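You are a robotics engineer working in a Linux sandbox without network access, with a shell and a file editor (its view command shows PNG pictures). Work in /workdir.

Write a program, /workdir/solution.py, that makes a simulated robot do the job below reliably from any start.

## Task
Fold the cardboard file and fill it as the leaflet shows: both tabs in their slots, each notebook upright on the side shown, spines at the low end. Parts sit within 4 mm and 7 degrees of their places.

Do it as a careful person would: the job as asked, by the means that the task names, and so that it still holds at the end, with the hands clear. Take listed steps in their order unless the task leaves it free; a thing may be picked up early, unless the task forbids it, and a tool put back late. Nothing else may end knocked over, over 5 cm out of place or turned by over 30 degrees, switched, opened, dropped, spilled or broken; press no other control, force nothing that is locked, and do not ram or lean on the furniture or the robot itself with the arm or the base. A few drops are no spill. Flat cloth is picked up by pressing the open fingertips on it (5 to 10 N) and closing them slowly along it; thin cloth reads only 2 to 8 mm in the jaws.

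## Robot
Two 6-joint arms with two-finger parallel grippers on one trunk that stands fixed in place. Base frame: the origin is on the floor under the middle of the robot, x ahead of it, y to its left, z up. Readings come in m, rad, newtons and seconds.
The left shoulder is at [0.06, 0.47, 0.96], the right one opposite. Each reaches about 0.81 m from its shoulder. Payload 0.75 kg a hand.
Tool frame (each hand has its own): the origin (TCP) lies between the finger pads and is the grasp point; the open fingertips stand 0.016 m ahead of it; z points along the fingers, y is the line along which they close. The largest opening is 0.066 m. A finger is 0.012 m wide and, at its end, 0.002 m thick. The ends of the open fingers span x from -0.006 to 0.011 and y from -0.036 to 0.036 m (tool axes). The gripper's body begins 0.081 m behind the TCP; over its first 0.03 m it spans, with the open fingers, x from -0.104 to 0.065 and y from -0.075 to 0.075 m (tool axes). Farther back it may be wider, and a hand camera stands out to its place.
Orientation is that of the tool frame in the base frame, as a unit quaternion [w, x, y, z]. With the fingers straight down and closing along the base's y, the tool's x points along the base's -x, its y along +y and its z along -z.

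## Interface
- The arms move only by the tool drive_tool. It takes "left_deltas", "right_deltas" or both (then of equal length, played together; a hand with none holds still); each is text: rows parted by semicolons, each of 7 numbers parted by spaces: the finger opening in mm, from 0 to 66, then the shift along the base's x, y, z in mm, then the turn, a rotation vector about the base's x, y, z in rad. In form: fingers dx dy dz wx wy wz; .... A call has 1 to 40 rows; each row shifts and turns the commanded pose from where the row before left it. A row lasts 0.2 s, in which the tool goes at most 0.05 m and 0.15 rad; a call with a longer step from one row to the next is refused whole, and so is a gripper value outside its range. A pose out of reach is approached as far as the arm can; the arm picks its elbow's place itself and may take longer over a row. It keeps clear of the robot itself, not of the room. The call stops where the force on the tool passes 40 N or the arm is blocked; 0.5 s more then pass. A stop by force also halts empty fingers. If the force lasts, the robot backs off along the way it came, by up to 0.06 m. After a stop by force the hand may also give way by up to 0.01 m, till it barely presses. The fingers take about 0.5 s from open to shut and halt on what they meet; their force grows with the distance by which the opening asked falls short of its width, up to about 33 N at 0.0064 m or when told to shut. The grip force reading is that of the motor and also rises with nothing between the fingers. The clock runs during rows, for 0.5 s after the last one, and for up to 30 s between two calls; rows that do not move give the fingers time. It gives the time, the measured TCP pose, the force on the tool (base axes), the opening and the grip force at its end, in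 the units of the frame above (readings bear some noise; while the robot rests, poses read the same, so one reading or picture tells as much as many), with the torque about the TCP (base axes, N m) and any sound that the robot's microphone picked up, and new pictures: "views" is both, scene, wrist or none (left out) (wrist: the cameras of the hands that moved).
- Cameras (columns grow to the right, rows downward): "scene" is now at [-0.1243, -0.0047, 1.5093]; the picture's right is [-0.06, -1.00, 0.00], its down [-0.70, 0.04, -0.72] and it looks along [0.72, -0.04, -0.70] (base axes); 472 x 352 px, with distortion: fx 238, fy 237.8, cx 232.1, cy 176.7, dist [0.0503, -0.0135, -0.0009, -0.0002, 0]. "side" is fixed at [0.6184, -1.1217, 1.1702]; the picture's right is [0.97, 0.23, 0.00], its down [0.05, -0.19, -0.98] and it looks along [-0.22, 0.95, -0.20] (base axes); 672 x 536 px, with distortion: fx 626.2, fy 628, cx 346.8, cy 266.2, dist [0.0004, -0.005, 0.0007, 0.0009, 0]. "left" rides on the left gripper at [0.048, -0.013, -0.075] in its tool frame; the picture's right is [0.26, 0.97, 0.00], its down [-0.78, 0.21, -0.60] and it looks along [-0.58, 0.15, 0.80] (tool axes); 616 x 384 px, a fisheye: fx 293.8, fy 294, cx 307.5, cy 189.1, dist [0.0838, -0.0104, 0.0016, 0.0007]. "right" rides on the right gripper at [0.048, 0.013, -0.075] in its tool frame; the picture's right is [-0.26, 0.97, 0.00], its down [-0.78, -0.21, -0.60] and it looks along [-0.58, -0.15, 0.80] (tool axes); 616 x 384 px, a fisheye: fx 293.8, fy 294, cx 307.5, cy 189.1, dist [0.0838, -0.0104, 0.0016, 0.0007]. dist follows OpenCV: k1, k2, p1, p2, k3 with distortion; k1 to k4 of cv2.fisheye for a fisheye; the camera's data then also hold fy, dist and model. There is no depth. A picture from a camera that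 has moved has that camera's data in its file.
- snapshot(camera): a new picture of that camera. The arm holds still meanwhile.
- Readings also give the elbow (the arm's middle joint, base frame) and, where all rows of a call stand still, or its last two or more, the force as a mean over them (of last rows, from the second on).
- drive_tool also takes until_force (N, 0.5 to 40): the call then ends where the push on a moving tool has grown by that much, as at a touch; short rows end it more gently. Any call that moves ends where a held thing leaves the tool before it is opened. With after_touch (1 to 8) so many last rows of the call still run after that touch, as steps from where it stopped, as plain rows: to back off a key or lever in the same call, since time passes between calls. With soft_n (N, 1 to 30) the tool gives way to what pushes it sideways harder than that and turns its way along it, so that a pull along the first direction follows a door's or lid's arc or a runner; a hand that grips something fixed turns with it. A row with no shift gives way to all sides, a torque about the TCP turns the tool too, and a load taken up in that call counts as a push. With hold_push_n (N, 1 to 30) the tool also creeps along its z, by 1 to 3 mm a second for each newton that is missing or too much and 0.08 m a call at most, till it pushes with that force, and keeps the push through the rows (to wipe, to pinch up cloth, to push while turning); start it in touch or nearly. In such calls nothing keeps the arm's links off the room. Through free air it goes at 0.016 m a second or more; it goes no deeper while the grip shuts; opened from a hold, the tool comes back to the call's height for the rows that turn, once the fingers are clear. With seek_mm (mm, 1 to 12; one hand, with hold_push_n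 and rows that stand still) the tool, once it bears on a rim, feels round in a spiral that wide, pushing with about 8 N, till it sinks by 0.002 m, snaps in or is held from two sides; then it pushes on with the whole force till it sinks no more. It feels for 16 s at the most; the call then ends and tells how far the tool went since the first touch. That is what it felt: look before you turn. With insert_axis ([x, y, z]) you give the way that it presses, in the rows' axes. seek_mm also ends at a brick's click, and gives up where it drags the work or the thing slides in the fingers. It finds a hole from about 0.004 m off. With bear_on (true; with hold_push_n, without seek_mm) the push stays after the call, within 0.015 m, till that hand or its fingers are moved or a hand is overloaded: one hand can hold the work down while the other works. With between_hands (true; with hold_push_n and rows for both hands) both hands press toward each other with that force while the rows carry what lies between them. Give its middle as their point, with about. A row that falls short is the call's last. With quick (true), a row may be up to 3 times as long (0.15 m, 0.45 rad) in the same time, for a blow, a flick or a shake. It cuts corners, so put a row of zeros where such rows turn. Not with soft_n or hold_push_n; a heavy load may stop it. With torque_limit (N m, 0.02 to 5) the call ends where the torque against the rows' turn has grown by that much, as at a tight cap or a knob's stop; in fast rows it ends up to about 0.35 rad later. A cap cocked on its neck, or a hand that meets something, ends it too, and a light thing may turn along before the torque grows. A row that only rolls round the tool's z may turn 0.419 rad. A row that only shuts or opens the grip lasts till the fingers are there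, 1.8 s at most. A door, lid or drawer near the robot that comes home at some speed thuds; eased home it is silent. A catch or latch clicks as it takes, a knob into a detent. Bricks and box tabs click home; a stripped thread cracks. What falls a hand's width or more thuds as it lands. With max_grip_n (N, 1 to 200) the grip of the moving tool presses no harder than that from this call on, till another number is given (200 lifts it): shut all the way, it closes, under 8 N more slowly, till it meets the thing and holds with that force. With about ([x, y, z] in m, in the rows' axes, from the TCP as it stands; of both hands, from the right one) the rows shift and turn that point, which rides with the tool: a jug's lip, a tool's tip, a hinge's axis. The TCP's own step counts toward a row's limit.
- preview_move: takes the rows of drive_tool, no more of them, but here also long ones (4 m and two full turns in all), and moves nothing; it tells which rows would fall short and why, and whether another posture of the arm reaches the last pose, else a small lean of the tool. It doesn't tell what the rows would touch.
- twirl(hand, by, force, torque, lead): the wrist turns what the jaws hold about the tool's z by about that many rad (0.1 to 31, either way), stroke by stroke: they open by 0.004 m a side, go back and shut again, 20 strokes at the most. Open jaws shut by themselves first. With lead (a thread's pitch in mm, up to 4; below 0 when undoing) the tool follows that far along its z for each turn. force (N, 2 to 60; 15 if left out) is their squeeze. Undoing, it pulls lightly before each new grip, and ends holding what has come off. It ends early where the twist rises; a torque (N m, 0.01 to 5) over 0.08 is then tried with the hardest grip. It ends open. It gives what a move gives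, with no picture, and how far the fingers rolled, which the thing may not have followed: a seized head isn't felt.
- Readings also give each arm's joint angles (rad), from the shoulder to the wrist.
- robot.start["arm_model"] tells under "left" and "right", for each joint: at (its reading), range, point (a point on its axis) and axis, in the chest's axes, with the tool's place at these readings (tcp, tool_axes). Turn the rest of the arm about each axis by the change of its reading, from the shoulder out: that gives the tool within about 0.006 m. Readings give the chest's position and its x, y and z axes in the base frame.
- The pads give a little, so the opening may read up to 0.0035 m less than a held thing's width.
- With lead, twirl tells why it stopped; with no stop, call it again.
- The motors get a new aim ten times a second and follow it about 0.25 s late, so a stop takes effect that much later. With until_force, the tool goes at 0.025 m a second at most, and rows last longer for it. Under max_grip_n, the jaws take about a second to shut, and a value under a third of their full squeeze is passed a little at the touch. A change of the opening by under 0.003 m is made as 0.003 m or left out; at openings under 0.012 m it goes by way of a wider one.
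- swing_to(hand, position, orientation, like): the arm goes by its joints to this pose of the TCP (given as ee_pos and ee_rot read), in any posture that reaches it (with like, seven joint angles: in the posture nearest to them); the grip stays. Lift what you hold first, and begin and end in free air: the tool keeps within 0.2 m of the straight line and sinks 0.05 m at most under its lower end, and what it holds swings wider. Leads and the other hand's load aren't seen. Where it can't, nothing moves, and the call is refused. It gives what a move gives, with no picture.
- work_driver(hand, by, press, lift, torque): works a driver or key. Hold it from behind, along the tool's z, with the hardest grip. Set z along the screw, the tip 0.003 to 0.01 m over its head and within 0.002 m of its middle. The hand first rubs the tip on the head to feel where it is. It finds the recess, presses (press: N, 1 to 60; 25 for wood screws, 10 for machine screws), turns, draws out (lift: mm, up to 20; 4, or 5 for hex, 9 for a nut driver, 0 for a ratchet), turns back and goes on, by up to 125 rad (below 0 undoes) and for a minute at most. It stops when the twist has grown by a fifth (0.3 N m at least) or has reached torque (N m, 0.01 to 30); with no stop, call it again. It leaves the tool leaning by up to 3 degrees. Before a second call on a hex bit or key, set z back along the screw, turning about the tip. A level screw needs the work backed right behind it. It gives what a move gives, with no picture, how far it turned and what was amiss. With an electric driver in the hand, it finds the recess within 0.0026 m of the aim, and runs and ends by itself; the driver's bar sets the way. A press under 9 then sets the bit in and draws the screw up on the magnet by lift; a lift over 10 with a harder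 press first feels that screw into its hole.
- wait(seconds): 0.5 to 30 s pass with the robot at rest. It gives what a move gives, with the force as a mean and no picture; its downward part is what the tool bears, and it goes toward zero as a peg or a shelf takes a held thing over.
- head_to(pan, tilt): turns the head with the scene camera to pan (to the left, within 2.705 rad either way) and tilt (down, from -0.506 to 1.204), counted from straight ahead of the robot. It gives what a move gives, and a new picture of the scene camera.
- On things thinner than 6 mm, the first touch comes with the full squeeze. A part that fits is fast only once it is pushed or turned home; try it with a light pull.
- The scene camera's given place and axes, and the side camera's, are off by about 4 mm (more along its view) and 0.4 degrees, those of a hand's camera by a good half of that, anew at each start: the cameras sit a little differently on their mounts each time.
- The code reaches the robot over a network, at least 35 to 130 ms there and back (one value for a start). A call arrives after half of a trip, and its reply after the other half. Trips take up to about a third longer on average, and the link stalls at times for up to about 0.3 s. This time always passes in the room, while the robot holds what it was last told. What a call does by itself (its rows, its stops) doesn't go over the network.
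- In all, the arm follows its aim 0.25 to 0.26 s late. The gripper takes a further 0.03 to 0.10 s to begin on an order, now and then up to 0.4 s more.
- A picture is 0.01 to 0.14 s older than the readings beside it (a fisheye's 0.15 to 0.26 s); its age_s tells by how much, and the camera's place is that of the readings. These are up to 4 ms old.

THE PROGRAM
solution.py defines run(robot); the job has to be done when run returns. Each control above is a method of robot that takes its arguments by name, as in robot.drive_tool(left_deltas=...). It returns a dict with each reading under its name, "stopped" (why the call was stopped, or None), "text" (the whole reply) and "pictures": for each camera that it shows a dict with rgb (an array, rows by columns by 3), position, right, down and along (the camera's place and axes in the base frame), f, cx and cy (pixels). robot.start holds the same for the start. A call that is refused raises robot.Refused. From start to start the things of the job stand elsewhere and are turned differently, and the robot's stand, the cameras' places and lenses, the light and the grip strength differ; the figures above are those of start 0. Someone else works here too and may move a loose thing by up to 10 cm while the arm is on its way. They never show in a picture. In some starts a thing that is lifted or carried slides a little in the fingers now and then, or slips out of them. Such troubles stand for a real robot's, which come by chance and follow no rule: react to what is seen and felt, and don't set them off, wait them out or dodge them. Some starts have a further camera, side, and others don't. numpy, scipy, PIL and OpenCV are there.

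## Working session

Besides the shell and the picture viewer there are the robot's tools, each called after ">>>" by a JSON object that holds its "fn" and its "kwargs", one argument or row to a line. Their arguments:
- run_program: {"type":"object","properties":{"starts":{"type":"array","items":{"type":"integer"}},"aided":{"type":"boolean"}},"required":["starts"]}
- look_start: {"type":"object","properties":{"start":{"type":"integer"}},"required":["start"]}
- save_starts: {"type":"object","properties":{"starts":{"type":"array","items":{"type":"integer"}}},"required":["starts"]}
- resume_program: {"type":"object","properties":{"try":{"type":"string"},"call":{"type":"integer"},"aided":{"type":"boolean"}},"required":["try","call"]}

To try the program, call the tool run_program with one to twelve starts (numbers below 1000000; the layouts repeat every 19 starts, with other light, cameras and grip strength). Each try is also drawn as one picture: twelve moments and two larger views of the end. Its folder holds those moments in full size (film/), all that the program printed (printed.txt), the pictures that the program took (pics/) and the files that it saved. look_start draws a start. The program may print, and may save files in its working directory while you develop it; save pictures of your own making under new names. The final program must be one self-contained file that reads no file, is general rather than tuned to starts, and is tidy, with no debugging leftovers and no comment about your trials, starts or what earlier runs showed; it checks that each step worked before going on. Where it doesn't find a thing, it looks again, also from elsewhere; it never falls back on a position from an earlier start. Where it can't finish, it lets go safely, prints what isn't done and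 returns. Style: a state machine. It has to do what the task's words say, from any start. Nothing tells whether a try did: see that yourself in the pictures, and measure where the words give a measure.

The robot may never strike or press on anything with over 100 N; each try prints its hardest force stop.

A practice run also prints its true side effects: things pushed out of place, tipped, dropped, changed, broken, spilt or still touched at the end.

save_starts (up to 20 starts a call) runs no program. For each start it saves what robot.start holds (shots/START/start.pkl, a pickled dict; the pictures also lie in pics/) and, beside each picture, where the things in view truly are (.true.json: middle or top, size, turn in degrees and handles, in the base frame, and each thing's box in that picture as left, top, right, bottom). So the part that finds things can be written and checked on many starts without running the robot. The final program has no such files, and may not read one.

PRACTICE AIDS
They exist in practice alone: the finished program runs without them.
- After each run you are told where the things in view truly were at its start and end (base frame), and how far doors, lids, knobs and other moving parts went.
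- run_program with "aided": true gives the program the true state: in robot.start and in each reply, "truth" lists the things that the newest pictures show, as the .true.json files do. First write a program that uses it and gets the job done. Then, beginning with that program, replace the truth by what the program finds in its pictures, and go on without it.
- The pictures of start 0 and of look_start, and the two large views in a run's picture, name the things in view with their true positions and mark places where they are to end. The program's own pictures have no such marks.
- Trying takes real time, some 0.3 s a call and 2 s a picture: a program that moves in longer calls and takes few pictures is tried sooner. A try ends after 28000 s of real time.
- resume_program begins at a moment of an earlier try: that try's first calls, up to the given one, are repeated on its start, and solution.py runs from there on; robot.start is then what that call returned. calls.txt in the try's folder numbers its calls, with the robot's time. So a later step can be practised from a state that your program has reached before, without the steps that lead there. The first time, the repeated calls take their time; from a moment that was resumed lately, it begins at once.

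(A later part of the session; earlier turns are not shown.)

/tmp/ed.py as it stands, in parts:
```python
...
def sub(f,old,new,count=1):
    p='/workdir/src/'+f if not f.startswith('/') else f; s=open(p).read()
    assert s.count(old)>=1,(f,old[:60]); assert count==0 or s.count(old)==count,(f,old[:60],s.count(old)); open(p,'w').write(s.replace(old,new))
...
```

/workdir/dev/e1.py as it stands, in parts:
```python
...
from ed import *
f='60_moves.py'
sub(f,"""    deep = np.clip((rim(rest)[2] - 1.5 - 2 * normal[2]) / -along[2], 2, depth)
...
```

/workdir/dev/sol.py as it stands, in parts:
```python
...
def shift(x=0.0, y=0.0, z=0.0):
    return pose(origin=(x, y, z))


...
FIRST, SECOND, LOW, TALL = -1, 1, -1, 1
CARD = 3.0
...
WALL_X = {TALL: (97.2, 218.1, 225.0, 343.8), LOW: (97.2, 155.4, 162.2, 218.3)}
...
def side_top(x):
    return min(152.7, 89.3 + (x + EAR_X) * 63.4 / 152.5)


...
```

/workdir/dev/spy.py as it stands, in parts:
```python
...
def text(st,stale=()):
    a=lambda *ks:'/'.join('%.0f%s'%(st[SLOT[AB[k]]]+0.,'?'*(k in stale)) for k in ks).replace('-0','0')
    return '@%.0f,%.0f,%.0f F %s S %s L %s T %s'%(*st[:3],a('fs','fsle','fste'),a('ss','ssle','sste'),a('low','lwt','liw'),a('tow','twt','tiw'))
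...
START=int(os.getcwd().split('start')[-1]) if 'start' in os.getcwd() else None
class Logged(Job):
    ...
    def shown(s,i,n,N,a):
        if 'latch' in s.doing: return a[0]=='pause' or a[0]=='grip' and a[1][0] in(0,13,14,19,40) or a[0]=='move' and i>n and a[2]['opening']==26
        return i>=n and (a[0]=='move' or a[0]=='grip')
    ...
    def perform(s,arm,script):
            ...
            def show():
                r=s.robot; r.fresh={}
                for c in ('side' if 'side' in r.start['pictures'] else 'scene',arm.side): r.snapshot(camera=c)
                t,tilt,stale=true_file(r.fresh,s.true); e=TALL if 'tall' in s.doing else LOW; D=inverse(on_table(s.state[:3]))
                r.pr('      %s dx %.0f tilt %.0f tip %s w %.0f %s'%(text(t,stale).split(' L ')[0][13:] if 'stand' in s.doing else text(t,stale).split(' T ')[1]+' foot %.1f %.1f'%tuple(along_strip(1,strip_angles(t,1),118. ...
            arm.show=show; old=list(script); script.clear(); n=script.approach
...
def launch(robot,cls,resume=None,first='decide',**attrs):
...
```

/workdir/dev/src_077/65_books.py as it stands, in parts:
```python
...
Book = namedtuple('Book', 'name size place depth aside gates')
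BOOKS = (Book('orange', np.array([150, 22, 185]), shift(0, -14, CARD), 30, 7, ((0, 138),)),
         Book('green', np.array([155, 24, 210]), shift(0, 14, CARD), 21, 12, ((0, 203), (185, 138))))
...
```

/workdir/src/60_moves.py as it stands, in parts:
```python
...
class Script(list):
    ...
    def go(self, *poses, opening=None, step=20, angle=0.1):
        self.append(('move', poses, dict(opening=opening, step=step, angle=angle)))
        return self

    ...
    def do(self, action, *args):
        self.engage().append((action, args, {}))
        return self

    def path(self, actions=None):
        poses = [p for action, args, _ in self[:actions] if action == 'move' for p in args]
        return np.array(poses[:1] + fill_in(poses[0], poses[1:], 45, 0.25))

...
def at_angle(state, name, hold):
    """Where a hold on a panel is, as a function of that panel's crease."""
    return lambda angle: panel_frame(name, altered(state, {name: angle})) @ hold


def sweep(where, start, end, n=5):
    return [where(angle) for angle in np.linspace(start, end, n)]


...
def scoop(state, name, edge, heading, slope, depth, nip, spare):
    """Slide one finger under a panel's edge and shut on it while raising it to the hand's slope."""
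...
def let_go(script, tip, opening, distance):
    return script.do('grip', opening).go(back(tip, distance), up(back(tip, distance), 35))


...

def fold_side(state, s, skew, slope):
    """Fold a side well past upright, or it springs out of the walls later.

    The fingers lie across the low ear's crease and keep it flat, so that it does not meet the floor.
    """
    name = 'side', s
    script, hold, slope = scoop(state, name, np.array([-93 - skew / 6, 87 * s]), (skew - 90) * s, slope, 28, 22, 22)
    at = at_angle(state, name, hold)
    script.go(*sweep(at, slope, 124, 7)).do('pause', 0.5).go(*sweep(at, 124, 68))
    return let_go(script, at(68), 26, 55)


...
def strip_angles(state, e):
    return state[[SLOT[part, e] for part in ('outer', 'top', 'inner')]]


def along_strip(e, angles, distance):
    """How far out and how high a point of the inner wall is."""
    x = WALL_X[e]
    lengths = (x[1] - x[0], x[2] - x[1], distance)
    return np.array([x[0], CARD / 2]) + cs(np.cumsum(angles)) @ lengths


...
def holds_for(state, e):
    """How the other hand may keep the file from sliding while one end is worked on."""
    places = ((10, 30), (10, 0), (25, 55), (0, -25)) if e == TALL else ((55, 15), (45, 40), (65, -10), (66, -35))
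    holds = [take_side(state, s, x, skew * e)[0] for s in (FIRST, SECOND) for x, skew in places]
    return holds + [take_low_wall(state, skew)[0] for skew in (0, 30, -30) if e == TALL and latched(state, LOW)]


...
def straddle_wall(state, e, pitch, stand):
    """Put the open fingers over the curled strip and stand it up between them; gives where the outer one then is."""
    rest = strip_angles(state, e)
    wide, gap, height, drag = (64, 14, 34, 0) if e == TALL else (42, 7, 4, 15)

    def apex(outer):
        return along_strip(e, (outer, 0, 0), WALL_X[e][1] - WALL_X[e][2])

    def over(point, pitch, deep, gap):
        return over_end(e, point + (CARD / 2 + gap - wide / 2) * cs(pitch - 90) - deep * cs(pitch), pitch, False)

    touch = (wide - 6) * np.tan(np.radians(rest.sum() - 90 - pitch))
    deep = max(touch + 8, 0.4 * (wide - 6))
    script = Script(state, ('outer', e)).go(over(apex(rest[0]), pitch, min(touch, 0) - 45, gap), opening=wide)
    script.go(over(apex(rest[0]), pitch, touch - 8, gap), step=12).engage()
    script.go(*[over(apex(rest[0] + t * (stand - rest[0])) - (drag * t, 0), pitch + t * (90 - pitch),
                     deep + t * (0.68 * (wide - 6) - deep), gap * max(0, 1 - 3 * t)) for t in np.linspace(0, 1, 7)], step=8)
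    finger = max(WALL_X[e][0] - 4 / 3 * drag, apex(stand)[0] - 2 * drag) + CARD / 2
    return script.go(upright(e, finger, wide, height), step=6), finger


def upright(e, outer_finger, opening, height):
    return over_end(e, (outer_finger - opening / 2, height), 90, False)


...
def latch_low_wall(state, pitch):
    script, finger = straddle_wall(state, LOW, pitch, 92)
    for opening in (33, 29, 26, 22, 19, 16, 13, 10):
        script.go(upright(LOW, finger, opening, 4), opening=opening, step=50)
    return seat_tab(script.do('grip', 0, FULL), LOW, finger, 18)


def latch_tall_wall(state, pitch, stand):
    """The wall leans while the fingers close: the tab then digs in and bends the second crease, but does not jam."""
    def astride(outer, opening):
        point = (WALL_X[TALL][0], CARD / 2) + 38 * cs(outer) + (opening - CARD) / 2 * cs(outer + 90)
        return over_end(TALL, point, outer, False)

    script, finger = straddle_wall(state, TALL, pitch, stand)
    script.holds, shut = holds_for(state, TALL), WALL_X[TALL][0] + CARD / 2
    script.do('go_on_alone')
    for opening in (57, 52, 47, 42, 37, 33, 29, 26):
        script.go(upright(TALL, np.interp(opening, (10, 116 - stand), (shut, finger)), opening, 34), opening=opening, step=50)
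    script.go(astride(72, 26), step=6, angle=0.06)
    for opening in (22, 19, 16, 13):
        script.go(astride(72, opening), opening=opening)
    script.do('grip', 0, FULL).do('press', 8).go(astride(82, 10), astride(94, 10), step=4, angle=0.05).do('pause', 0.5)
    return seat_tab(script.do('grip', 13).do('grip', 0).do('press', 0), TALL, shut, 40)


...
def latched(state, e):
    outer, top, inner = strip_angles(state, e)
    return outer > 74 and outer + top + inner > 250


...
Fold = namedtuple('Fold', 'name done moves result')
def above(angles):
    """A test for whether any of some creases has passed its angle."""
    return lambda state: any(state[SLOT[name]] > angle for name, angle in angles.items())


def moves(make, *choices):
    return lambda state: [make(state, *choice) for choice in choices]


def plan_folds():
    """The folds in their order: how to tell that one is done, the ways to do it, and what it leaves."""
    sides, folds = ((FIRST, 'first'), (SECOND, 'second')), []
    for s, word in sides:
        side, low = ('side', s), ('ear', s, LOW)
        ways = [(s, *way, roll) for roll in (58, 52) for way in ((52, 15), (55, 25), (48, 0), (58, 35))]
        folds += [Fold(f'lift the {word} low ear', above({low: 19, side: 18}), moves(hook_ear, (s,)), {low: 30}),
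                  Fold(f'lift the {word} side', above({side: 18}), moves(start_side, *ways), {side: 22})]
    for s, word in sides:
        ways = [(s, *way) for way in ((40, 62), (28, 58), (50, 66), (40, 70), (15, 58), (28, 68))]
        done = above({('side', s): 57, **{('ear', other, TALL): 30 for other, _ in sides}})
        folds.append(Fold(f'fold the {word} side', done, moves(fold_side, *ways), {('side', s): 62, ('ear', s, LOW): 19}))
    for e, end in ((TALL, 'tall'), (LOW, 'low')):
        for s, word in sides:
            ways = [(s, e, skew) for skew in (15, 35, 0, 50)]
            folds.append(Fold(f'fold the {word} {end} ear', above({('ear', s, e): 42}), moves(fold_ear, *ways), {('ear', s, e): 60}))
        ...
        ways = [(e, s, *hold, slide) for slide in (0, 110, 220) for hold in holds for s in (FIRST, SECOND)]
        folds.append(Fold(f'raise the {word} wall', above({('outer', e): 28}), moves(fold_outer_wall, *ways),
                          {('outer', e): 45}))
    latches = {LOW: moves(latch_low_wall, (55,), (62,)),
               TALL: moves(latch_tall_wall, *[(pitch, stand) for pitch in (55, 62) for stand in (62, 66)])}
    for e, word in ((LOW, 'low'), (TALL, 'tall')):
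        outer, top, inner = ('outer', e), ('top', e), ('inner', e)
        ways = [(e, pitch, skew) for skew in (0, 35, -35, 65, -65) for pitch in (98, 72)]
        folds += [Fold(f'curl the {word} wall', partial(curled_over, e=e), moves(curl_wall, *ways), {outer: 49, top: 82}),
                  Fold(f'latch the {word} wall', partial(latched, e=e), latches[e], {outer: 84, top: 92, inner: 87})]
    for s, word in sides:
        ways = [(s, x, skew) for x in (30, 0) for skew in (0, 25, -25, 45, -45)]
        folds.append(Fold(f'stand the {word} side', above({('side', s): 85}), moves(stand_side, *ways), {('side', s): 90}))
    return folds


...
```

View /workdir/dev/a.png

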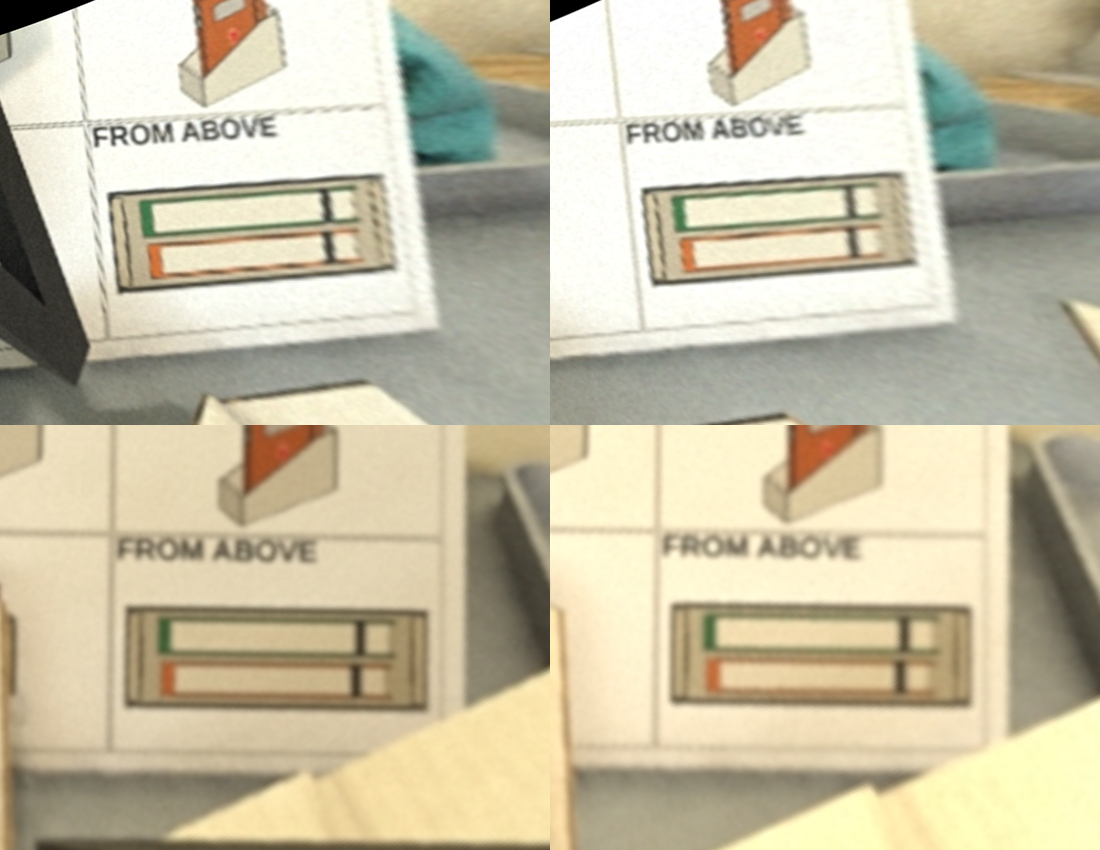

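```bash
cd /workdir; cat > dev/e.py <<'E'
import sys; sys.path.insert(0,'/workdir/dev')
from ed import *
f='60_moves.py'
sub(f,'def fold_side(state, s, skew, slope):','''def raise_side(state, s, x, skew, slope):
    name = 'side', s
    script, hold, slope = scoop(state, name, np.array([x, s * side_top(x)]), (skew - 90) * s, slope, 36, 22, 22)
    at = at_angle(state, name, hold)
    script.go(*sweep(at, slope, 102, 6)).do('pause', 0.5).go(*sweep(at, 102, 54))
    return let_go(script, at(54), 24, 60)


def fold_side(state, s, skew, slope):''')
sub(f,"""    for s, word in sides:
        ways = [(s, *way) for way in ((40, 62)""","""    for s, word in sides:
        ways = [(s, x, skew, slope) for slope in (55, 65) for x, skew in ((45, 20), (70, 0), (45, 40), (70, -20))]
        folds.append(Fold(f'raise the {word} side', above({('side', s): 38}), moves(raise_side, *ways), {('side', s): 48}))
        ways = [(s, *way) for way in ((40, 62)""")
sub(f,"above({low: 19, side: 18})","above({low: 19, side: 13})")
sub(f,"above({side: 18}), moves(start_side","above({side: 13}), moves(start_side")
sub(f,"""    wide, gap, height, drag = (64, 14, 34, 0) if e == TALL else (42, 7, 4, 15)""","""    wide, gap, height = (64, 14, 34) if e == TALL else (40, 7, 13)""")
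sub(f," - (drag * t, 0), pitch",", pitch")
sub(f,"""    finger = max(WALL_X[e][0] - 4 / 3 * drag, apex(stand)[0] - 2 * drag) + CARD / 2
    return script.go(upright(e, finger, wide, height), step=6), finger""","""    finger = max(WALL_X[e][0], apex(stand)[0]) + CARD / 2
    script.holds = holds_for(state, e)
    return script.go(upright(e, finger, wide, height), step=6).do('go_on_alone'), finger""")
sub(f,"""    script.holds, shut = holds_for(state, TALL), WALL_X[TALL][0] + CARD / 2
    script.do('go_on_alone')
""","""    shut = WALL_X[TALL][0] + CARD / 2
""")
sub(f,"upright(LOW, finger, opening, 4)","upright(LOW, finger, opening, 13)")
sub(f,"LOW, finger, 18)","LOW, finger, 14)")
sub(f,"{outer: 49, top: 82})","{outer: 49, top: 82 if e == TALL else 68, inner: 2 if e == TALL else 14})")
sub('65_books.py',"shift(0, -14, CARD)","shift(0, -14.5, CARD)")
sub('/workdir/dev/spy.py',"""text(t,stale).split(' T ')[1]+' foot %.1f %.1f'%tuple(along_strip(1,strip_angles(t,1),118.8))""","""'%.0f/%.0f/%.0f'%tuple(strip_angles(t,e))+' foot %.1f %.1f'%tuple(along_strip(e,strip_angles(t,e),WALL_X[e][3]-WALL_X[e][2]))""")
sub('/workdir/dev/spy.py',"a[0]=='grip' and a[1][0] in(0,13,14,19,40) or a[0]=='move' and i>n and a[2]['opening']==26","a[0]=='go_on_alone' or a[0]=='grip' and a[1][0] in(0,14,40) or a[0]=='move' and i>n and a[2]['opening'] in(26,16)")
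E
python3 dev/e.py && python3 dev/build.py && cat > solution.py <<'E'
import sys; sys.path.insert(0,'/workdir/dev')
from spy import *
def run(robot):
    launch(robot,Aided,watch=('latch low',),stands=2,MOST_TRIES=4,MOST_TROUBLES=4,stop_at=lambda s,n: START!=8 and latched(s.state,LOW))
E
```

```text
(no output)
```

>>> {"fn": "run_program", "kwargs": {
  "starts": [17,8,4,2],
  "aided": true
}}

```text
start 17: the program ran to its end; ended at 778 s after 450 calls; force stops 0; side effects: none; picture: runs/081_start17/film.png
truly, at the start (base frame, m): cardboard file middle [0.476, 0.315, 0.741], turned -85.0 degrees; orange notebook middle [0.462, -0.075, 0.842], turned -27.0 degrees; green notebook middle [0.429, -0.139, 0.855], turned -27.0 degrees; cardboard file first side tall ear middle [0.395, 0.2, 0.741], turned to 0.0 degrees (shut 90.0, open 0.0); cardboard file first side middle [0.395, 0.297, 0.741], turned to -0.0 degrees (shut 90.0, open 0.0); blue plug middle [0.532, -0.529, 0.746], turned 0.0 degrees; cardboard file tall outer wall middle [0.489, 0.158, 0.741], turned to 0.0 degrees (shut 90.0, open 0.0); cardboard file first side low ear middle [0.408, 0.417, 0.741], turned to 0.0 degrees (shut 90.0, open 0.0); cardboard file tall wall top middle [0.495, 0.094, 0.741], turned to -0.0 degrees (shut 90.0, open 0.0); green plug middle [0.63, -0.527, 0.746], turned 0.0 degrees; cardboard file second side middle [0.558, 0.311, 0.741], turned to -0.0 degrees (shut 90.0, open 0.0); cardboard file low outer wall middle [0.465, 0.441, 0.741], turned to 0.0 degrees (shut 90.0, open 0.0); cardboard file second side tall ear middle [0.574, 0.216, 0.741], turned to 0.0 degrees (shut 90.0, open 0.0); cardboard file low wall top middle [0.462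, 0.474, 0.741], turned to -0.0 degrees (shut 90.0, open 0.0); cardboard file second side low ear middle [0.525, 0.427, 0.741], turned to 0.0 degrees (shut 90.0, open 0.0); cardboard file tall inner wall middle [0.5, 0.032, 0.741], turned to -0.0 degrees (shut 90.0, open 0.0)
truly, at the end (base frame, m): cardboard file middle [0.424, 0.181, 0.741], turned -109.0 degrees; orange notebook middle [0.462, -0.075, 0.842], turned -27.0 degrees; green notebook middle [0.429, -0.139, 0.855], turned -27.0 degrees; cardboard file tall inner wall middle [0.342, -0.054, 0.851], turned to 0.7 degrees (shut 90.0, open 0.0); cardboard file first side tall ear middle [0.339, 0.104, 0.796], turned to 59.3 degrees (shut 90.0, open 0.0); cardboard file tall wall top middle [0.359, -0.007, 0.813], turned to 0.6 degrees (shut 90.0, open 0.0); cardboard file tall outer wall middle [0.376, 0.043, 0.777], turned to 35.3 degrees (shut 90.0, open 0.0); cardboard file first side middle [0.364, 0.19, 0.783], turned to 55.0 degrees (shut 90.0, open 0.0); cardboard file second side tall ear middle [0.444, 0.068, 0.796], turned to 61.6 degrees (shut 90.0, open 0.0); cardboard file second side middle [0.478, 0.15, 0.782], turned to 54.5 degrees (shut 90.0, open 0.0); cardboard file low wall top middle [0.456, 0.273, 0.8], turned to 88.5 degrees (shut 90.0, open 0.0); cardboard file first side low ear middle [0.421, 0.283, 0.771], turned to 86.8 degrees (shut 90.0, open 0.0); notebook rack middle [0.445, -0.107, 0.775], turned -117.0 degrees; cardboard file low inner wall middle [0.454, 0.268, 0.772], turned to 90.8 degrees (shut 90.0, open 0.0); cardboard file low outer wall middle [0.457, 0.275, 0.771], turned to 87.0 degrees (shut 90.0, open 0.0); blue plug middle [0.532, -0.529, 0.746], turned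 0.0 degrees
truly, parts that move: cardboard file first side tall ear turns from 90 (shut) to 0 (open) degrees: 0 at the start, -0.1 to 118.2 on the way, 59.3 at the end; cardboard file first side turns from 90 (shut) to 0 (open) degrees: -0 at the start, -0 to 121.7 on the way, 55 at the end; cardboard file tall outer wall turns from 90 (shut) to 0 (open) degrees: 0 at the start, -1.2 to 89.3 on the way, 35.3 at the end; cardboard file first side low ear turns from 90 (shut) to 0 (open) degrees: 0 at the start, 0 to 120 on the way, 86.8 at the end; cardboard file tall wall top turns from 90 (shut) to 0 (open) degrees: -0 at the start, -0.1 to 4 on the way, 0.6 at the end; cardboard file second side turns from 90 (shut) to 0 (open) degrees: -0 at the start, -0 to 123.8 on the way, 54.5 at the end; cardboard file low outer wall turns from 90 (shut) to 0 (open) degrees: 0 at the start, -1.2 to 97 on the way, 87 at the end; cardboard file second side tall ear turns from 90 (shut) to 0 (open) degrees: 0 at the start, 0 to 116 on the way, 61.6 at the end

start 8: the program ran to its end; ended at 1184 s after 683 calls; force stops 0; side effects: cc cloth was pushed out of place; picture: runs/081_start8/film.png
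truly, at the start (base frame, m): cardboard file middle [0.306, 0.155, 0.741], turned -50.0 degrees; orange notebook middle [0.618, -0.105, 0.842], turned 55.0 degrees; green notebook middle [0.676, -0.147, 0.855], turned 55.0 degrees; cardboard file second side middle [0.376, 0.199, 0.741], turned to -0.0 degrees (shut 90.0, open 0.0); cardboard file first side middle [0.251, 0.094, 0.741], turned to -0.0 degrees (shut 90.0, open 0.0); cardboard file second side tall ear middle [0.444, 0.131, 0.741], turned to 0.0 degrees (shut 90.0, open 0.0); cardboard file first side tall ear middle [0.306, 0.015, 0.741], turned to 0.0 degrees (shut 90.0, open 0.0); cardboard file tall outer wall middle [0.408, 0.034, 0.741], turned to 0.0 degrees (shut 90.0, open 0.0); cardboard file second side low ear middle [0.282, 0.275, 0.741], turned to 0.0 degrees (shut 90.0, open 0.0); cardboard file first side low ear middle [0.193, 0.2, 0.741], turned to 0.0 degrees (shut 90.0, open 0.0); cardboard file low outer wall middle [0.225, 0.252, 0.741], turned to 0.0 degrees (shut 90.0, open 0.0); cardboard file low wall top middle [0.204, 0.277, 0.741], turned to -0.0 degrees (shut 90.0, open 0.0); cardboard file tall wall top middle [0.449, -0.015, 0.741], turned to -0.0 degrees (shut 90.0, open 0.0); cardboard file low inner wall middle [0.184, 0.301, 0.741], turned to -0.0 degrees (shut 90.0, open 0.0); cardboard file tall inner wall middle [0.489, -0.063, 0.741], turned to -0.0 degrees (shut 90.0, open 0.0); file leaflet middle [0.599, 0.359, 0.873], turned -54.0 degrees
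truly, at the end (base frame, m): cardboard file middle [0.404, 0.105, 0.772], turned 69.0 degrees; orange notebook middle [0.298, 0.131, 0.756], turned 70.0 degrees; green notebook middle [0.5, 0.056, 0.793], turned 113.0 degrees; file leaflet middle [0.599, 0.359, 0.873], turned -54.0 degrees; cardboard file tall wall top middle [0.331, 0.234, 0.809], turned to 94.7 degrees (shut 90.0, open 0.0); cardboard file tall outer wall middle [0.385, 0.216, 0.791], turned to 89.8 degrees (shut 90.0, open 0.0); cardboard file tall inner wall middle [0.382, 0.21, 0.791], turned to 85.0 degrees (shut 90.0, open 0.0); cardboard file second side tall ear middle [0.374, 0.217, 0.756], turned to 89.0 degrees (shut 90.0, open 0.0)
truly, parts that move: cardboard file second side turns from 90 (shut) to 0 (open) degrees: -0 at the start, -0 to 124.1 on the way, 72.8 at the end; cardboard file first side turns from 90 (shut) to 0 (open) degrees: -0 at the start, -0 to 121.7 on the way, 90.6 at the end; cardboard file second side tall ear turns from 90 (shut) to 0 (open) degrees: 0 at the start, 0 to 118.1 on the way, 89 at the end; cardboard file first side tall ear turns from 90 (shut) to 0 (open) degrees: 0 at the start, -0.3 to 117.5 on the way, 89 at the end; cardboard file tall outer wall turns from 90 (shut) to 0 (open) degrees: 0 at the start, -1.2 to 90.8 on the way, 89.8 at the end; cardboard file second side low ear turns from 90 (shut) to 0 (open) degrees: 0 at the start, 0 to 121.4 on the way, 88.8 at the end; cardboard file first side low ear turns from 90 (shut) to 0 (open) degrees: 0 at the start, 0 to 121.2 on the way, 89 at the end; cardboard file low outer wall turns from 90 (shut) to 0 (open) degrees: 0 at the start, -3 to 96.2 on the way, 89.5 at the end

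start 4: the program ran to its end; ended at 803 s after 469 calls; force stops 0; side effects: none; picture: runs/081_start4/film.png
truly, at the start (base frame, m): cardboard file middle [0.415, 0.301, 0.741], turned -108.0 degrees; orange notebook middle [0.38, -0.111, 0.842], turned -25.0 degrees; green notebook middle [0.349, -0.176, 0.855], turned -25.0 degrees; notebook rack middle [0.364, -0.143, 0.775], turned -115.0 degrees; cardboard file tall inner wall middle [0.325, 0.031, 0.741], turned to -0.0 degrees (shut 90.0, open 0.0); cardboard file tall wall top middle [0.345, 0.091, 0.741], turned to -0.0 degrees (shut 90.0, open 0.0); cardboard file tall outer wall middle [0.365, 0.151, 0.741], turned to 0.0 degrees (shut 90.0, open 0.0); cardboard file first side tall ear middle [0.296, 0.228, 0.741], turned to 0.0 degrees (shut 90.0, open 0.0); cardboard file first side middle [0.334, 0.316, 0.741], turned to -0.0 degrees (shut 90.0, open 0.0); cardboard file second side tall ear middle [0.466, 0.171, 0.741], turned to 0.0 degrees (shut 90.0, open 0.0); cardboard file second side middle [0.489, 0.264, 0.741], turned to -0.0 degrees (shut 90.0, open 0.0); cardboard file first side low ear middle [0.394, 0.421, 0.741], turned to 0.0 degrees (shut 90.0, open 0.0); cardboard file low outer wall middle [0.455, 0.421, 0.741], turned to 0.0 degrees (shut 90.0, open 0.0); cardboard file second side low ear middle [0.504, 0.384, 0.741], turned to 0.0 degrees (shut 90.0, open 0.0); cardboard file low wall top middle [0.465, 0.452, 0.741], turned to -0.0 degrees (shut 90.0, open 0.0); cardboard file low inner wall middle [0.475, 0.482, 0.741], turned to -0.0 degrees (shut 90.0, open 0.0)
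truly, at the end (base frame, m): cardboard file middle [0.429, 0.223, 0.741], turned -97.0 degrees; orange notebook middle [0.38, -0.111, 0.842], turned -25.0 degrees; green notebook middle [0.349, -0.176, 0.855], turned -25.0 degrees; cardboard file first side tall ear middle [0.361, 0.13, 0.796], turned to 60.1 degrees (shut 90.0, open 0.0); cardboard file tall inner wall middle [0.397, -0.025, 0.849], turned to 0.7 degrees (shut 90.0, open 0.0); cardboard file tall wall top middle [0.404, 0.025, 0.812], turned to 0.7 degrees (shut 90.0, open 0.0); cardboard file first side middle [0.368, 0.219, 0.782], turned to 54.8 degrees (shut 90.0, open 0.0); cardboard file tall outer wall middle [0.41, 0.077, 0.776], turned to 34.7 degrees (shut 90.0, open 0.0); cardboard file second side tall ear middle [0.471, 0.116, 0.796], turned to 62.9 degrees (shut 90.0, open 0.0); cardboard file second side middle [0.488, 0.204, 0.782], turned to 54.9 degrees (shut 90.0, open 0.0); cardboard file low wall top middle [0.442, 0.319, 0.8], turned to 83.1 degrees (shut 90.0, open 0.0); cardboard file first side low ear middle [0.406, 0.321, 0.771], turned to 86.9 degrees (shut 90.0, open 0.0); cardboard file low inner wall middle [0.441, 0.314, 0.772], turned to 96.1 degrees (shut 90.0, open 0.0); cardboard file low outer wall middle [0.442, 0.321, 0.771], turned to 87.1 degrees (shut 90.0, open 0.0); notebook rack middle [0.364, -0.143, 0.775], turned -115.0 degrees; cardboard file second side low ear middle [0.477, 0.312, 0.771], turned to 86.9 degrees (shut 90.0, open 0.0)
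truly, parts that move: cardboard file tall inner wall turns from 90 (shut) to 0 (open) degrees: -0 at the start, -0.1 to 2.9 on the way, 0.7 at the end; cardboard file tall wall top turns from 90 (shut) to 0 (open) degrees: -0 at the start, -0.1 to 4.3 on the way, 0.7 at the end; cardboard file tall outer wall turns from 90 (shut) to 0 (open) degrees: 0 at the start, -1 to 89.1 on the way, 34.7 at the end; cardboard file first side tall ear turns from 90 (shut) to 0 (open) degrees: 0 at the start, 0 to 119.3 on the way, 60.1 at the end; cardboard file first side turns from 90 (shut) to 0 (open) degrees: -0 at the start, -0 to 122.1 on the way, 54.8 at the end; cardboard file second side tall ear turns from 90 (shut) to 0 (open) degrees: 0 at the start, -0.1 to 118.2 on the way, 62.9 at the end; cardboard file second side turns from 90 (shut) to 0 (open) degrees: -0 at the start, -0.1 to 123.9 on the way, 54.9 at the end; cardboard file first side low ear turns from 90 (shut) to 0 (open) degrees: 0 at the start, 0 to 120.5 on the way, 86.9 at the end

start 2: the program ran to its end; ended at 836 s after 468 calls; force stops 0; side effects: none; picture: runs/081_start2/film.png
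truly, at the start (base frame, m): cardboard file middle [0.435, 0.309, 0.741], turned -102.0 degrees; orange notebook middle [0.467, -0.107, 0.842], turned 20.0 degrees; green notebook middle [0.492, -0.174, 0.855], turned 20.0 degrees; blue plug middle [0.482, -0.579, 0.746], turned 0.0 degrees; cardboard file first side tall ear middle [0.325, 0.223, 0.741], turned to 0.0 degrees (shut 90.0, open 0.0); cardboard file first side middle [0.353, 0.315, 0.741], turned to -0.0 degrees (shut 90.0, open 0.0); cardboard file tall outer wall middle [0.402, 0.155, 0.741], turned to 0.0 degrees (shut 90.0, open 0.0); cardboard file tall wall top middle [0.389, 0.092, 0.741], turned to -0.0 degrees (shut 90.0, open 0.0); green plug middle [0.58, -0.577, 0.746], turned 0.0 degrees; cardboard file second side tall ear middle [0.501, 0.186, 0.741], turned to 0.0 degrees (shut 90.0, open 0.0); cardboard file second side middle [0.512, 0.281, 0.741], turned to -0.0 degrees (shut 90.0, open 0.0); cardboard file first side low ear middle [0.4, 0.426, 0.741], turned to 0.0 degrees (shut 90.0, open 0.0); cardboard file tall inner wall middle [0.376, 0.031, 0.741], turned to -0.0 degrees (shut 90.0, open 0.0); cardboard file low outer wall middle [0.461, 0.433, 0.741], turned to 0.0 degrees (shut 90.0, open 0.0); green plug middle [0.632, -0.585, 0.746], turned 0.0 degrees; cardboard file second side low ear middle [0.514, 0.402, 0.741], turned to 0.0 degrees (shut 90.0, open 0.0)
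truly, at the end (base frame, m): cardboard file middle [0.348, 0.121, 0.741], turned -99.0 degrees; orange notebook middle [0.467, -0.107, 0.842], turned 20.0 degrees; green notebook middle [0.492, -0.174, 0.855], turned 20.0 degrees; cardboard file low wall top middle [0.362, 0.217, 0.8], turned to 83.8 degrees (shut 90.0, open 0.0); cardboard file low outer wall middle [0.363, 0.219, 0.771], turned to 87.4 degrees (shut 90.0, open 0.0); cardboard file low inner wall middle [0.362, 0.212, 0.772], turned to 95.4 degrees (shut 90.0, open 0.0); cardboard file second side low ear middle [0.398, 0.209, 0.771], turned to 87.2 degrees (shut 90.0, open 0.0); cardboard file first side low ear middle [0.327, 0.22, 0.771], turned to 87.2 degrees (shut 90.0, open 0.0); cardboard file second side middle [0.406, 0.101, 0.782], turned to 54.5 degrees (shut 90.0, open 0.0); cardboard file first side middle [0.288, 0.119, 0.783], turned to 56.8 degrees (shut 90.0, open 0.0); cardboard file second side tall ear middle [0.387, 0.013, 0.796], turned to 59.6 degrees (shut 90.0, open 0.0); cardboard file first side tall ear middle [0.28, 0.031, 0.797], turned to 63.6 degrees (shut 90.0, open 0.0); cardboard file tall outer wall middle [0.325, -0.024, 0.776], turned to 34.9 degrees (shut 90.0, open 0.0); file leaflet middle [0.718, 0.216, 0.873], turned -90.0 degrees; blue plug middle [0.482, -0.579, 0.746], turned 0.0 degrees; cardboard file tall wall top middle [0.317, -0.076, 0.813], turned to 0.6 degrees (shut 90.0, open 0.0)
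truly, parts that move: cardboard file first side tall ear turns from 90 (shut) to 0 (open) degrees: 0 at the start, 0 to 119.5 on the way, 63.6 at the end; cardboard file first side turns from 90 (shut) to 0 (open) degrees: -0 at the start, -0 to 121.6 on the way, 56.8 at the end; cardboard file tall outer wall turns from 90 (shut) to 0 (open) degrees: 0 at the start, -1.1 to 88.7 on the way, 34.9 at the end; cardboard file tall wall top turns from 90 (shut) to 0 (open) degrees: -0 at the start, -0.2 to 3.8 on the way, 0.6 at the end; cardboard file second side tall ear turns from 90 (shut) to 0 (open) degrees: 0 at the start, 0 to 112.2 on the way, 59.6 at the end; cardboard file second side turns from 90 (shut) to 0 (open) degrees: -0 at the start, -0 to 123.9 on the way, 54.5 at the end; cardboard file first side low ear turns from 90 (shut) to 0 (open) degrees: 0 at the start, 0 to 120.8 on the way, 87.2 at the end; cardboard file tall inner wall turns from 90 (shut) to 0 (open) degrees: -0 at the start, -0.2 to 2.3 on the way, 0.7 at the end
```

```bash
cd /workdir; dev/o . "raise first side" | cut -c1-150 | grep -v "(look)"
```

```text
081_start17
 150 raise 1 side:1(0.38) @469,302,-85 F 48/32/0 S 24/31/0 L 0/0/0 T 0/0/0 
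 174 fold 1 side:0(0.43) @471,303,-85 F 64/18/0 S 24/31/0 L 0/1/0? T 0/0/0 
 193 slide l [320 360 -90] @319,358,-90 F 64/18/0 S 24/31/0 L 0/0/1 T 0/0/0 
 217 raise 2 side:0(0.41) @319,359,-91 F 61/18/0 S 50/31/0 L 0/0/0 T 0/0/0 
 239 fold 2 side:0(0.51) @321,358,-91 F 61/18/0 S 65/16/0 L 1/1/0 T 0/0/0 
 257 fold 1 tall ear:0(0.42) @318,360,-89 F 61/18/63 S 65/16/0 L 0/1/0 T 0/0/0 
 274 fold 2 tall ear:0(0.47) @325,363,-93 F 60/18/63 S 63/16/62 L 1/1/0 T 0/0/0 
 291 fold 1 low ear:1(0.31) @322,361,-95 F 60/65/63 S 63/16/62 L 1/1/0 T 0/0/0 
 307 fold 2 low ear:0(0.42) @321,362,-94 F 60/65/63 S 60/62/62 L 0/1/0 T 0/0/0 
 323 raise tall:17(0.44) @323,360,-94 F 56/65/63 S 60/62/62 L 0/1/0 T 35/1/1 
 342 slide l [ 420 180 -110] @422,179,-109 F 56/65/63 S 60/62/62 L 1/0/1 T 33/1/1 
 359 raise low:4(0.40) @424,181,-109 F 56/65/63 S 60/62/62 L 47/1/1 T 37/1/1 
 389 curl low:0(0.35) @422,182,-109 F 56/65/62 S 54/62/62 L 53/70/10 T 37/1/1 
 80/133/18 foot 66.6 11.4 dx 3 tilt 0 tip [-82 1 14] w 40 
 83/128/30 foot 71.9 6.3 dx 3 tilt 0 tip [-84 -1 11] w 27 
 87/84/95 foot 89.8 4.7 dx 5 tilt 0 tip [-90 0 13] w 16 slip click slip
 89/85/95 foot 91.1 4.2 dx -0 tilt 0 tip [-94 -1 12] w 8 
 87/86/94 foot 89.9 4.5 dx -0 tilt 0 tip [-94 -1 12] w 14 
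 89/86/94 foot 91.0 4.1 dx -1 tilt 0 tip [-95 -4 12] w 9 
 89/88/93 foot 91.0 4.0 dx 0 tilt 0 tip [-95 -1 11] w 9 
 87/88/91 foot 89.8 4.2 dx 0 tilt 0 tip [-94 -1 11] w 14 
 87/88/91 foot 89.8 4.2 dx 0 tilt 0 tip [-94 -2 11] w 40 
 451 latch low:0(0.35) @424,181,-109 F 55/87/59 S 54/87/62 L 87/88/91 T 35/1/1 
081_start2
 51 begin @435,309,-102 F 0/0/0 S 0/0/0 L 0/0/0 T 0/0/0? REFUSED swing_to it found no way there; nothing moved
 172 raise 1 side:7(0.43) @388,271,-61 F 51/25/0 S 21/26/0 L 0/0/0 T 0/0/0 slip
 191 slide l [ 360 300 -110] @361,298,-110 F 51/25/0 S 21/26/0 L 0/0/-1 T 0/0/0 
 214 fold 1 side:0(0.47) @365,298,-110 F 64/16/0 S 21/26/0 L 0/1/0 T 0/0/0 
 238 raise 2 side:6(0.26) @366,294,-110 F 61/16/0 S 48/26/0 L 0/1/0 T 0/0/0 
 261 fold 2 side:3(0.43) @368,294,-109 F 60/16/0 S 65/14/0 L 0/1/0 T 0/0/0 
 278 fold 1 tall ear:0(0.40) @367,297,-108 F 61/16/64 S 65/14/0 L 0/1/0 T 0/0/0 
 295 fold 2 tall ear:2(0.31) @357,297,-105 F 61/16/64 S 59/14/60 L 1/1/0 T 0/0/0 
 312 fold 1 low ear:1(0.37) @355,297,-106 F 61/66/64 S 59/14/60 L 1/1/0 T 0/0/0 
 329 fold 2 low ear:0(0.42) @355,296,-106 F 61/65/64 S 59/64/60 L 0/1/0 T 0/0/0 
 346 raise tall:16(0.30) @356,292,-106 F 60/65/64 S 54/64/60 L 1/1/0 T 35/1/1 
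 364 raise low:4(0.26) @357,294,-106 F 60/65/64 S 54/63/60 L 47/1/1 T 37/1/1 
 378 slide l [ 340 120 -100] @340,122,-100 F 60/65/64 S 54/63/60 L 47/1/1 T 37/1/1 
 408 curl low:0(0.45) @343,123,-99 F 59/65/64 S 54/64/60 L 53/62/24 T 37/1/1 
 82/114/37 foot 65.0 12.5 dx 2 tilt 0 tip [-80 2 14] w 40 
 83/112/51 foot 74.9 6.3 dx 2 tilt 0 tip [-87 0 11] w 27 
 85/78/96 foot 85.7 6.2 dx 2 tilt 0 tip [-91 1 12] w 15 
 89/83/98 foot 91.1 4.5 dx 1 tilt 0 tip [-93 -1 11] w 8 slip slip click
 88/83/96 foot 89.8 4.8 dx 1 tilt 0 tip [-94 -2 11] w 14 
 88/84/97 foot 91.1 4.5 dx -0 tilt 0 tip [-94 -1 12] w 9 
 89/84/97 foot 91.1 4.4 dx 1 tilt 0 tip [-93 2 8] w 9 
 87/84/95 foot 89.8 4.7 dx 1 tilt 0 tip [-92 2 8] w 14 
 87/84/95 foot 89.8 4.7 dx 1 tilt 0 tip [-93 2 8] w 40 
 469 latch low:0(0.47) @348,121,-99 F 57/87/64 S 54/87/60 L 87/84/95 T 35/1/1 
081_start4
 171 raise 1 side:7(0.36) @368,255,-58 F 49/30/0 S 24/33/0 L 1/0/0 T 0/0/0 
 191 slide l [ 360 420 -110] @362,421,-110 F 48/30/0 S 24/33/0 L 0/0/0 T 0/0/0 
 215 fold 1 side:0(0.43) @365,421,-109 F 64/17/0 S 24/33/0 L 0/1/0? T 0/0/0 
 237 raise 2 side:7(0.37) @353,425,-109 F 62/17/0 S 41/33/0 L 0/1/0 T 0/0/0 slip slip
 260 fold 2 side:0(0.39) @355,424,-109 F 61/17/0 S 65/16/0 L 0/1/0 T 0/0/0 
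 277 fold 1 tall ear:0(0.35) @355,426,-107 F 61/18/64 S 65/16/0 L 1/1/0 T 0/0/0 
 294 fold 2 tall ear:0(0.64) @358,427,-109 F 61/18/64 S 64/16/63 L 1/1/0 T 0/0/0 
 311 fold 1 low ear:1(0.37) @357,426,-110 F 60/65/64 S 64/16/63 L 1/1/0 T 0/0/0? 
 327 fold 2 low ear:0(0.42) @358,426,-109 F 60/65/64 S 61/62/63 L 0/1/0 T 0/0/0 
 345 raise tall:9(0.50) @359,426,-109 F 56/65/63 S 60/62/63 L 0/1/0? T 35/1/1 
 363 slide l [ 420 220 -100] @423,222,-100 F 56/65/63 S 60/62/63 L 1/0/0 T 35/1/1 
 381 raise low:4(0.38) @425,225,-99 F 56/65/63 S 60/62/63 L 47/1/1 T 37/1/1 
 410 curl low:0(0.30) @425,223,-98 F 56/65/62 S 55/62/63 L 53/68/16 T 36/1/1 
 80/126/25 foot 65.9 12.2 dx 4 tilt 0 tip [-80 1 14] w 40 
 80/106/59 foot 77.5 7.0 dx 5 tilt 0 tip [-86 0 13] w 26 slip
 83/84/90 foot 84.7 6.2 dx 2 tilt 0 tip [-90 -2 12] w 16 slip
 89/72/108 foot 91.1 5.8 dx 2 tilt 0 tip [-92 1 14] w 8 slip slip
 86/75/102 foot 88.3 6.0 dx 1 tilt 0 tip [-92 0 14] w 12 
 89/74/106 foot 91.0 5.6 dx -1 tilt 0 tip [-95 0 14] w 8 
 89/77/103 foot 91.0 5.2 dx -1 tilt 0 tip [-95 1 13] w 8 
 87/82/97 foot 89.9 5.0 dx -1 tilt 0 tip [-96 -3 3] w 14 
 87/83/96 foot 89.8 4.8 dx -1 tilt 0 tip [-96 -2 3] w 40 click
 470 latch low:0(0.32) @429,223,-97 F 55/87/60 S 55/87/63 L 87/83/96 T 35/1/1 
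081_start8
 184 raise 1 side:4(0.31) @453,46,-80 F 51/30/0 S 20/30/0 L 0/1/0 T 0/0/0 slip slip
 208 fold 1 side:2(0.46) @456,46,-80 F 64/18/0 S 20/30/0 L 0/1/0 T 0/0/0 
 227 slide l [340 160 -80] @338,157,-80 F 63/18/0 S 20/30/0 L 0/0/1 T 0/0/0 
 250 raise 2 side:4(0.34) @336,155,-81 F 60/18/0 S 51/30/0 L 0/0/1 T 0/0/0 
 272 fold 2 side:0(0.38) @336,153,-81 F 60/18/0 S 65/16/0 L 0/1/1 T 0/0/0? 
 289 fold 1 tall ear:0(0.43) @331,156,-78 F 59/18/62 S 64/16/0 L 1/1/1 T 0/0/0 
 308 slide l [ 300 460 -100] @299,456,-99 F 59/18/62 S 64/16/0 L 1/0/0 T 0/0/0 
 325 fold 2 tall ear:0(0.69) @300,457,-101 F 59/18/62 S 63/16/63 L 1/1/0 T 0/0/0 
 344 fold 1 low ear:1(0.37) @299,456,-103 F 59/65/62 S 63/16/63 L 1/0/0 T 0/0/0 
 359 slide l [460 0 20] @459,-1,19 F 59/65/62 S 61/16/63 L 1/1/1 T 0/0/0 
 376 fold 2 low ear:0(0.40) @461,-3,19 F 59/65/62 S 61/64/63 L 1/1/1 T 0/0/0 
 393 raise tall:17(0.37) @463,-4,20 F 55/65/62 S 60/64/63 L 1/1/1 T 34/1/1 
 411 raise low:11(0.39) @459,-5,19 F 55/65/62 S 59/64/63 L 47/1/1 T 36/1/1 
 443 curl low:18(0.40) @458,-11,19 F 55/65/62 S 56/64/63 L 53/72/3 T 35/1/1 
 82/140/9 foot 64.7 11.4 dx 3 tilt 0 tip [-79 2 15] w 40 
 83/141/15 foot 70.5 6.3 dx 1 tilt 1 tip [-86 1 12] w 28 
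 85/92/75 foot 78.5 6.4 dx 1 tilt 2 tip [-88 2 17] w 23 
 90/85/96 foot 91.0 4.3 dx 0 tilt 0 tip [-94 0 12] w 8 click slip
 87/85/94 foot 89.8 4.6 dx 0 tilt 0 tip [-94 1 12] w 14 
 89/86/95 foot 91.1 4.3 dx 3 tilt 0 tip [-92 0 15] w 9 
 89/86/95 foot 91.0 4.2 dx 5 tilt 0 tip [-89 2 12] w 9 
 87/86/93 foot 89.9 4.4 dx 4 tilt 0 tip [-92 0 4] w 14 
 87/86/93 foot 89.9 4.4 dx 4 tilt 0 tip [-92 0 4] w 40 
 507 latch low:2(0.41) @462,-12,18 F 55/87/62 S 55/87/63 L 87/86/93 T 34/1/1 
 521 slide l [420 60 110] @420,58,110 F 55/87/62 S 55/87/63 L 87/86/93 T 34/1/1 
 550 curl tall:1(0.53) @422,59,110 F 55/87/62 S 55/87/63 L 87/86/93 T 45/84/2 
 605 latch tall:0(0.35) @421,58,110 F 52/86/85 S 52/86/85 L 86/86/93 T 85/95/85 slip click
 623 stand 1 side:2(0.32) @419,58,109 F 91/89/89 S 52/89/89 L 90/86/93 T 90/95/85 
 642 stand 2 side:0(0.53) @419,59,109 F 91/89/89 S 91/89/89 L 90/86/93 T 90/95/85 
 663 orange:10(0.39) @414,88,107 F 90/89/89 S 91/89/89 L 90/86/93 T 90/95/85 
 orange [ 7.07 -15.56 2.5 ] yaw 2 tilt 0
 682 green:15(0.33) @405,104,69 F 91/89/89 S 73/89/89? L 90/87/92 T 90/95/85 TILT 72 STOP the arm was blocked; the commanded pose is now the STOP the 
 orange [-13.38 109.78 -76.5 ] yaw 1 tilt 90
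 green [ -10.78 -105.68 -52. ] yaw 44 tilt 68
```

View /workdir/runs/081_start8/film.png

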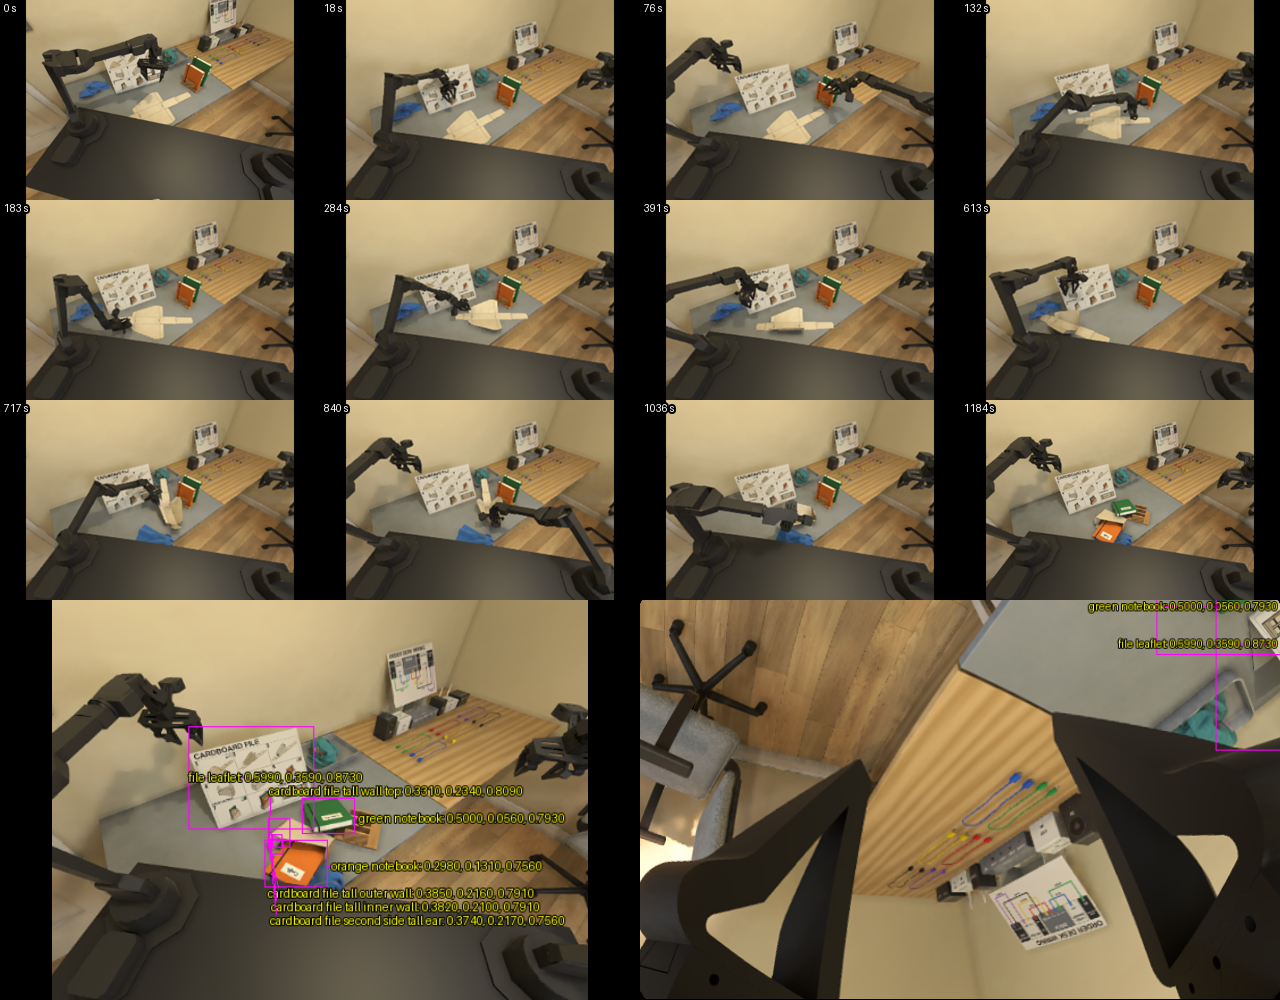

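```bash
cd /workdir; sed -n '643,690p' runs/081_start8/calls.txt | cut -c1-150; ls runs/081_start8/pics | tail -12
```

```text
643 1094.4 s swing_to
644 1096.3 s swing_to
645 1097.1 s drive_tool
646 1099.0 s swing_to
647 1099.8 s drive_tool
648 1103.7 s swing_to
649 1104.7 s swing_to
650 1105.7 s drive_tool
651 1108.3 s drive_tool
652 1109.4 s drive_tool
653 1111.6 s drive_tool
654 1115.8 s drive_tool
655 1116.9 s drive_tool
656 1121.3 s drive_tool
657 1122.3 s drive_tool
658 1124.0 s drive_tool
659 1125.0 s drive_tool
660 1129.3 s swing_to
661 1130.6 s swing_to
662 1131.4 s drive_tool
663 1133.8 s swing_to
664 1134.6 s drive_tool
665 1138.0 s swing_to
666 1138.8 s drive_tool
667 1140.4 s swing_to
668 1141.3 s drive_tool
669 1143.9 s drive_tool
670 1144.8 s drive_tool
671 1147.5 s drive_tool
672 1149.4 s drive_tool
673 1158.0 s drive_tool
674 1166.6 s drive_tool
675 1169.5 s drive_tool
676 1173.9 s drive_tool
677 1174.9 s drive_tool
678 1176.4 s drive_tool
679 1177.4 s drive_tool
680 1180.5 s swing_to
681 1181.3 s drive_tool
682 1182.4 s swing_to
683 1184.5 s swing_to
700_right.json
700_right.png
702_right.json
702_right.png
717_right.json
717_right.png
719_right.json
719_right.png
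721_right.json
721_right.png
737_right.json
737_right.png
```

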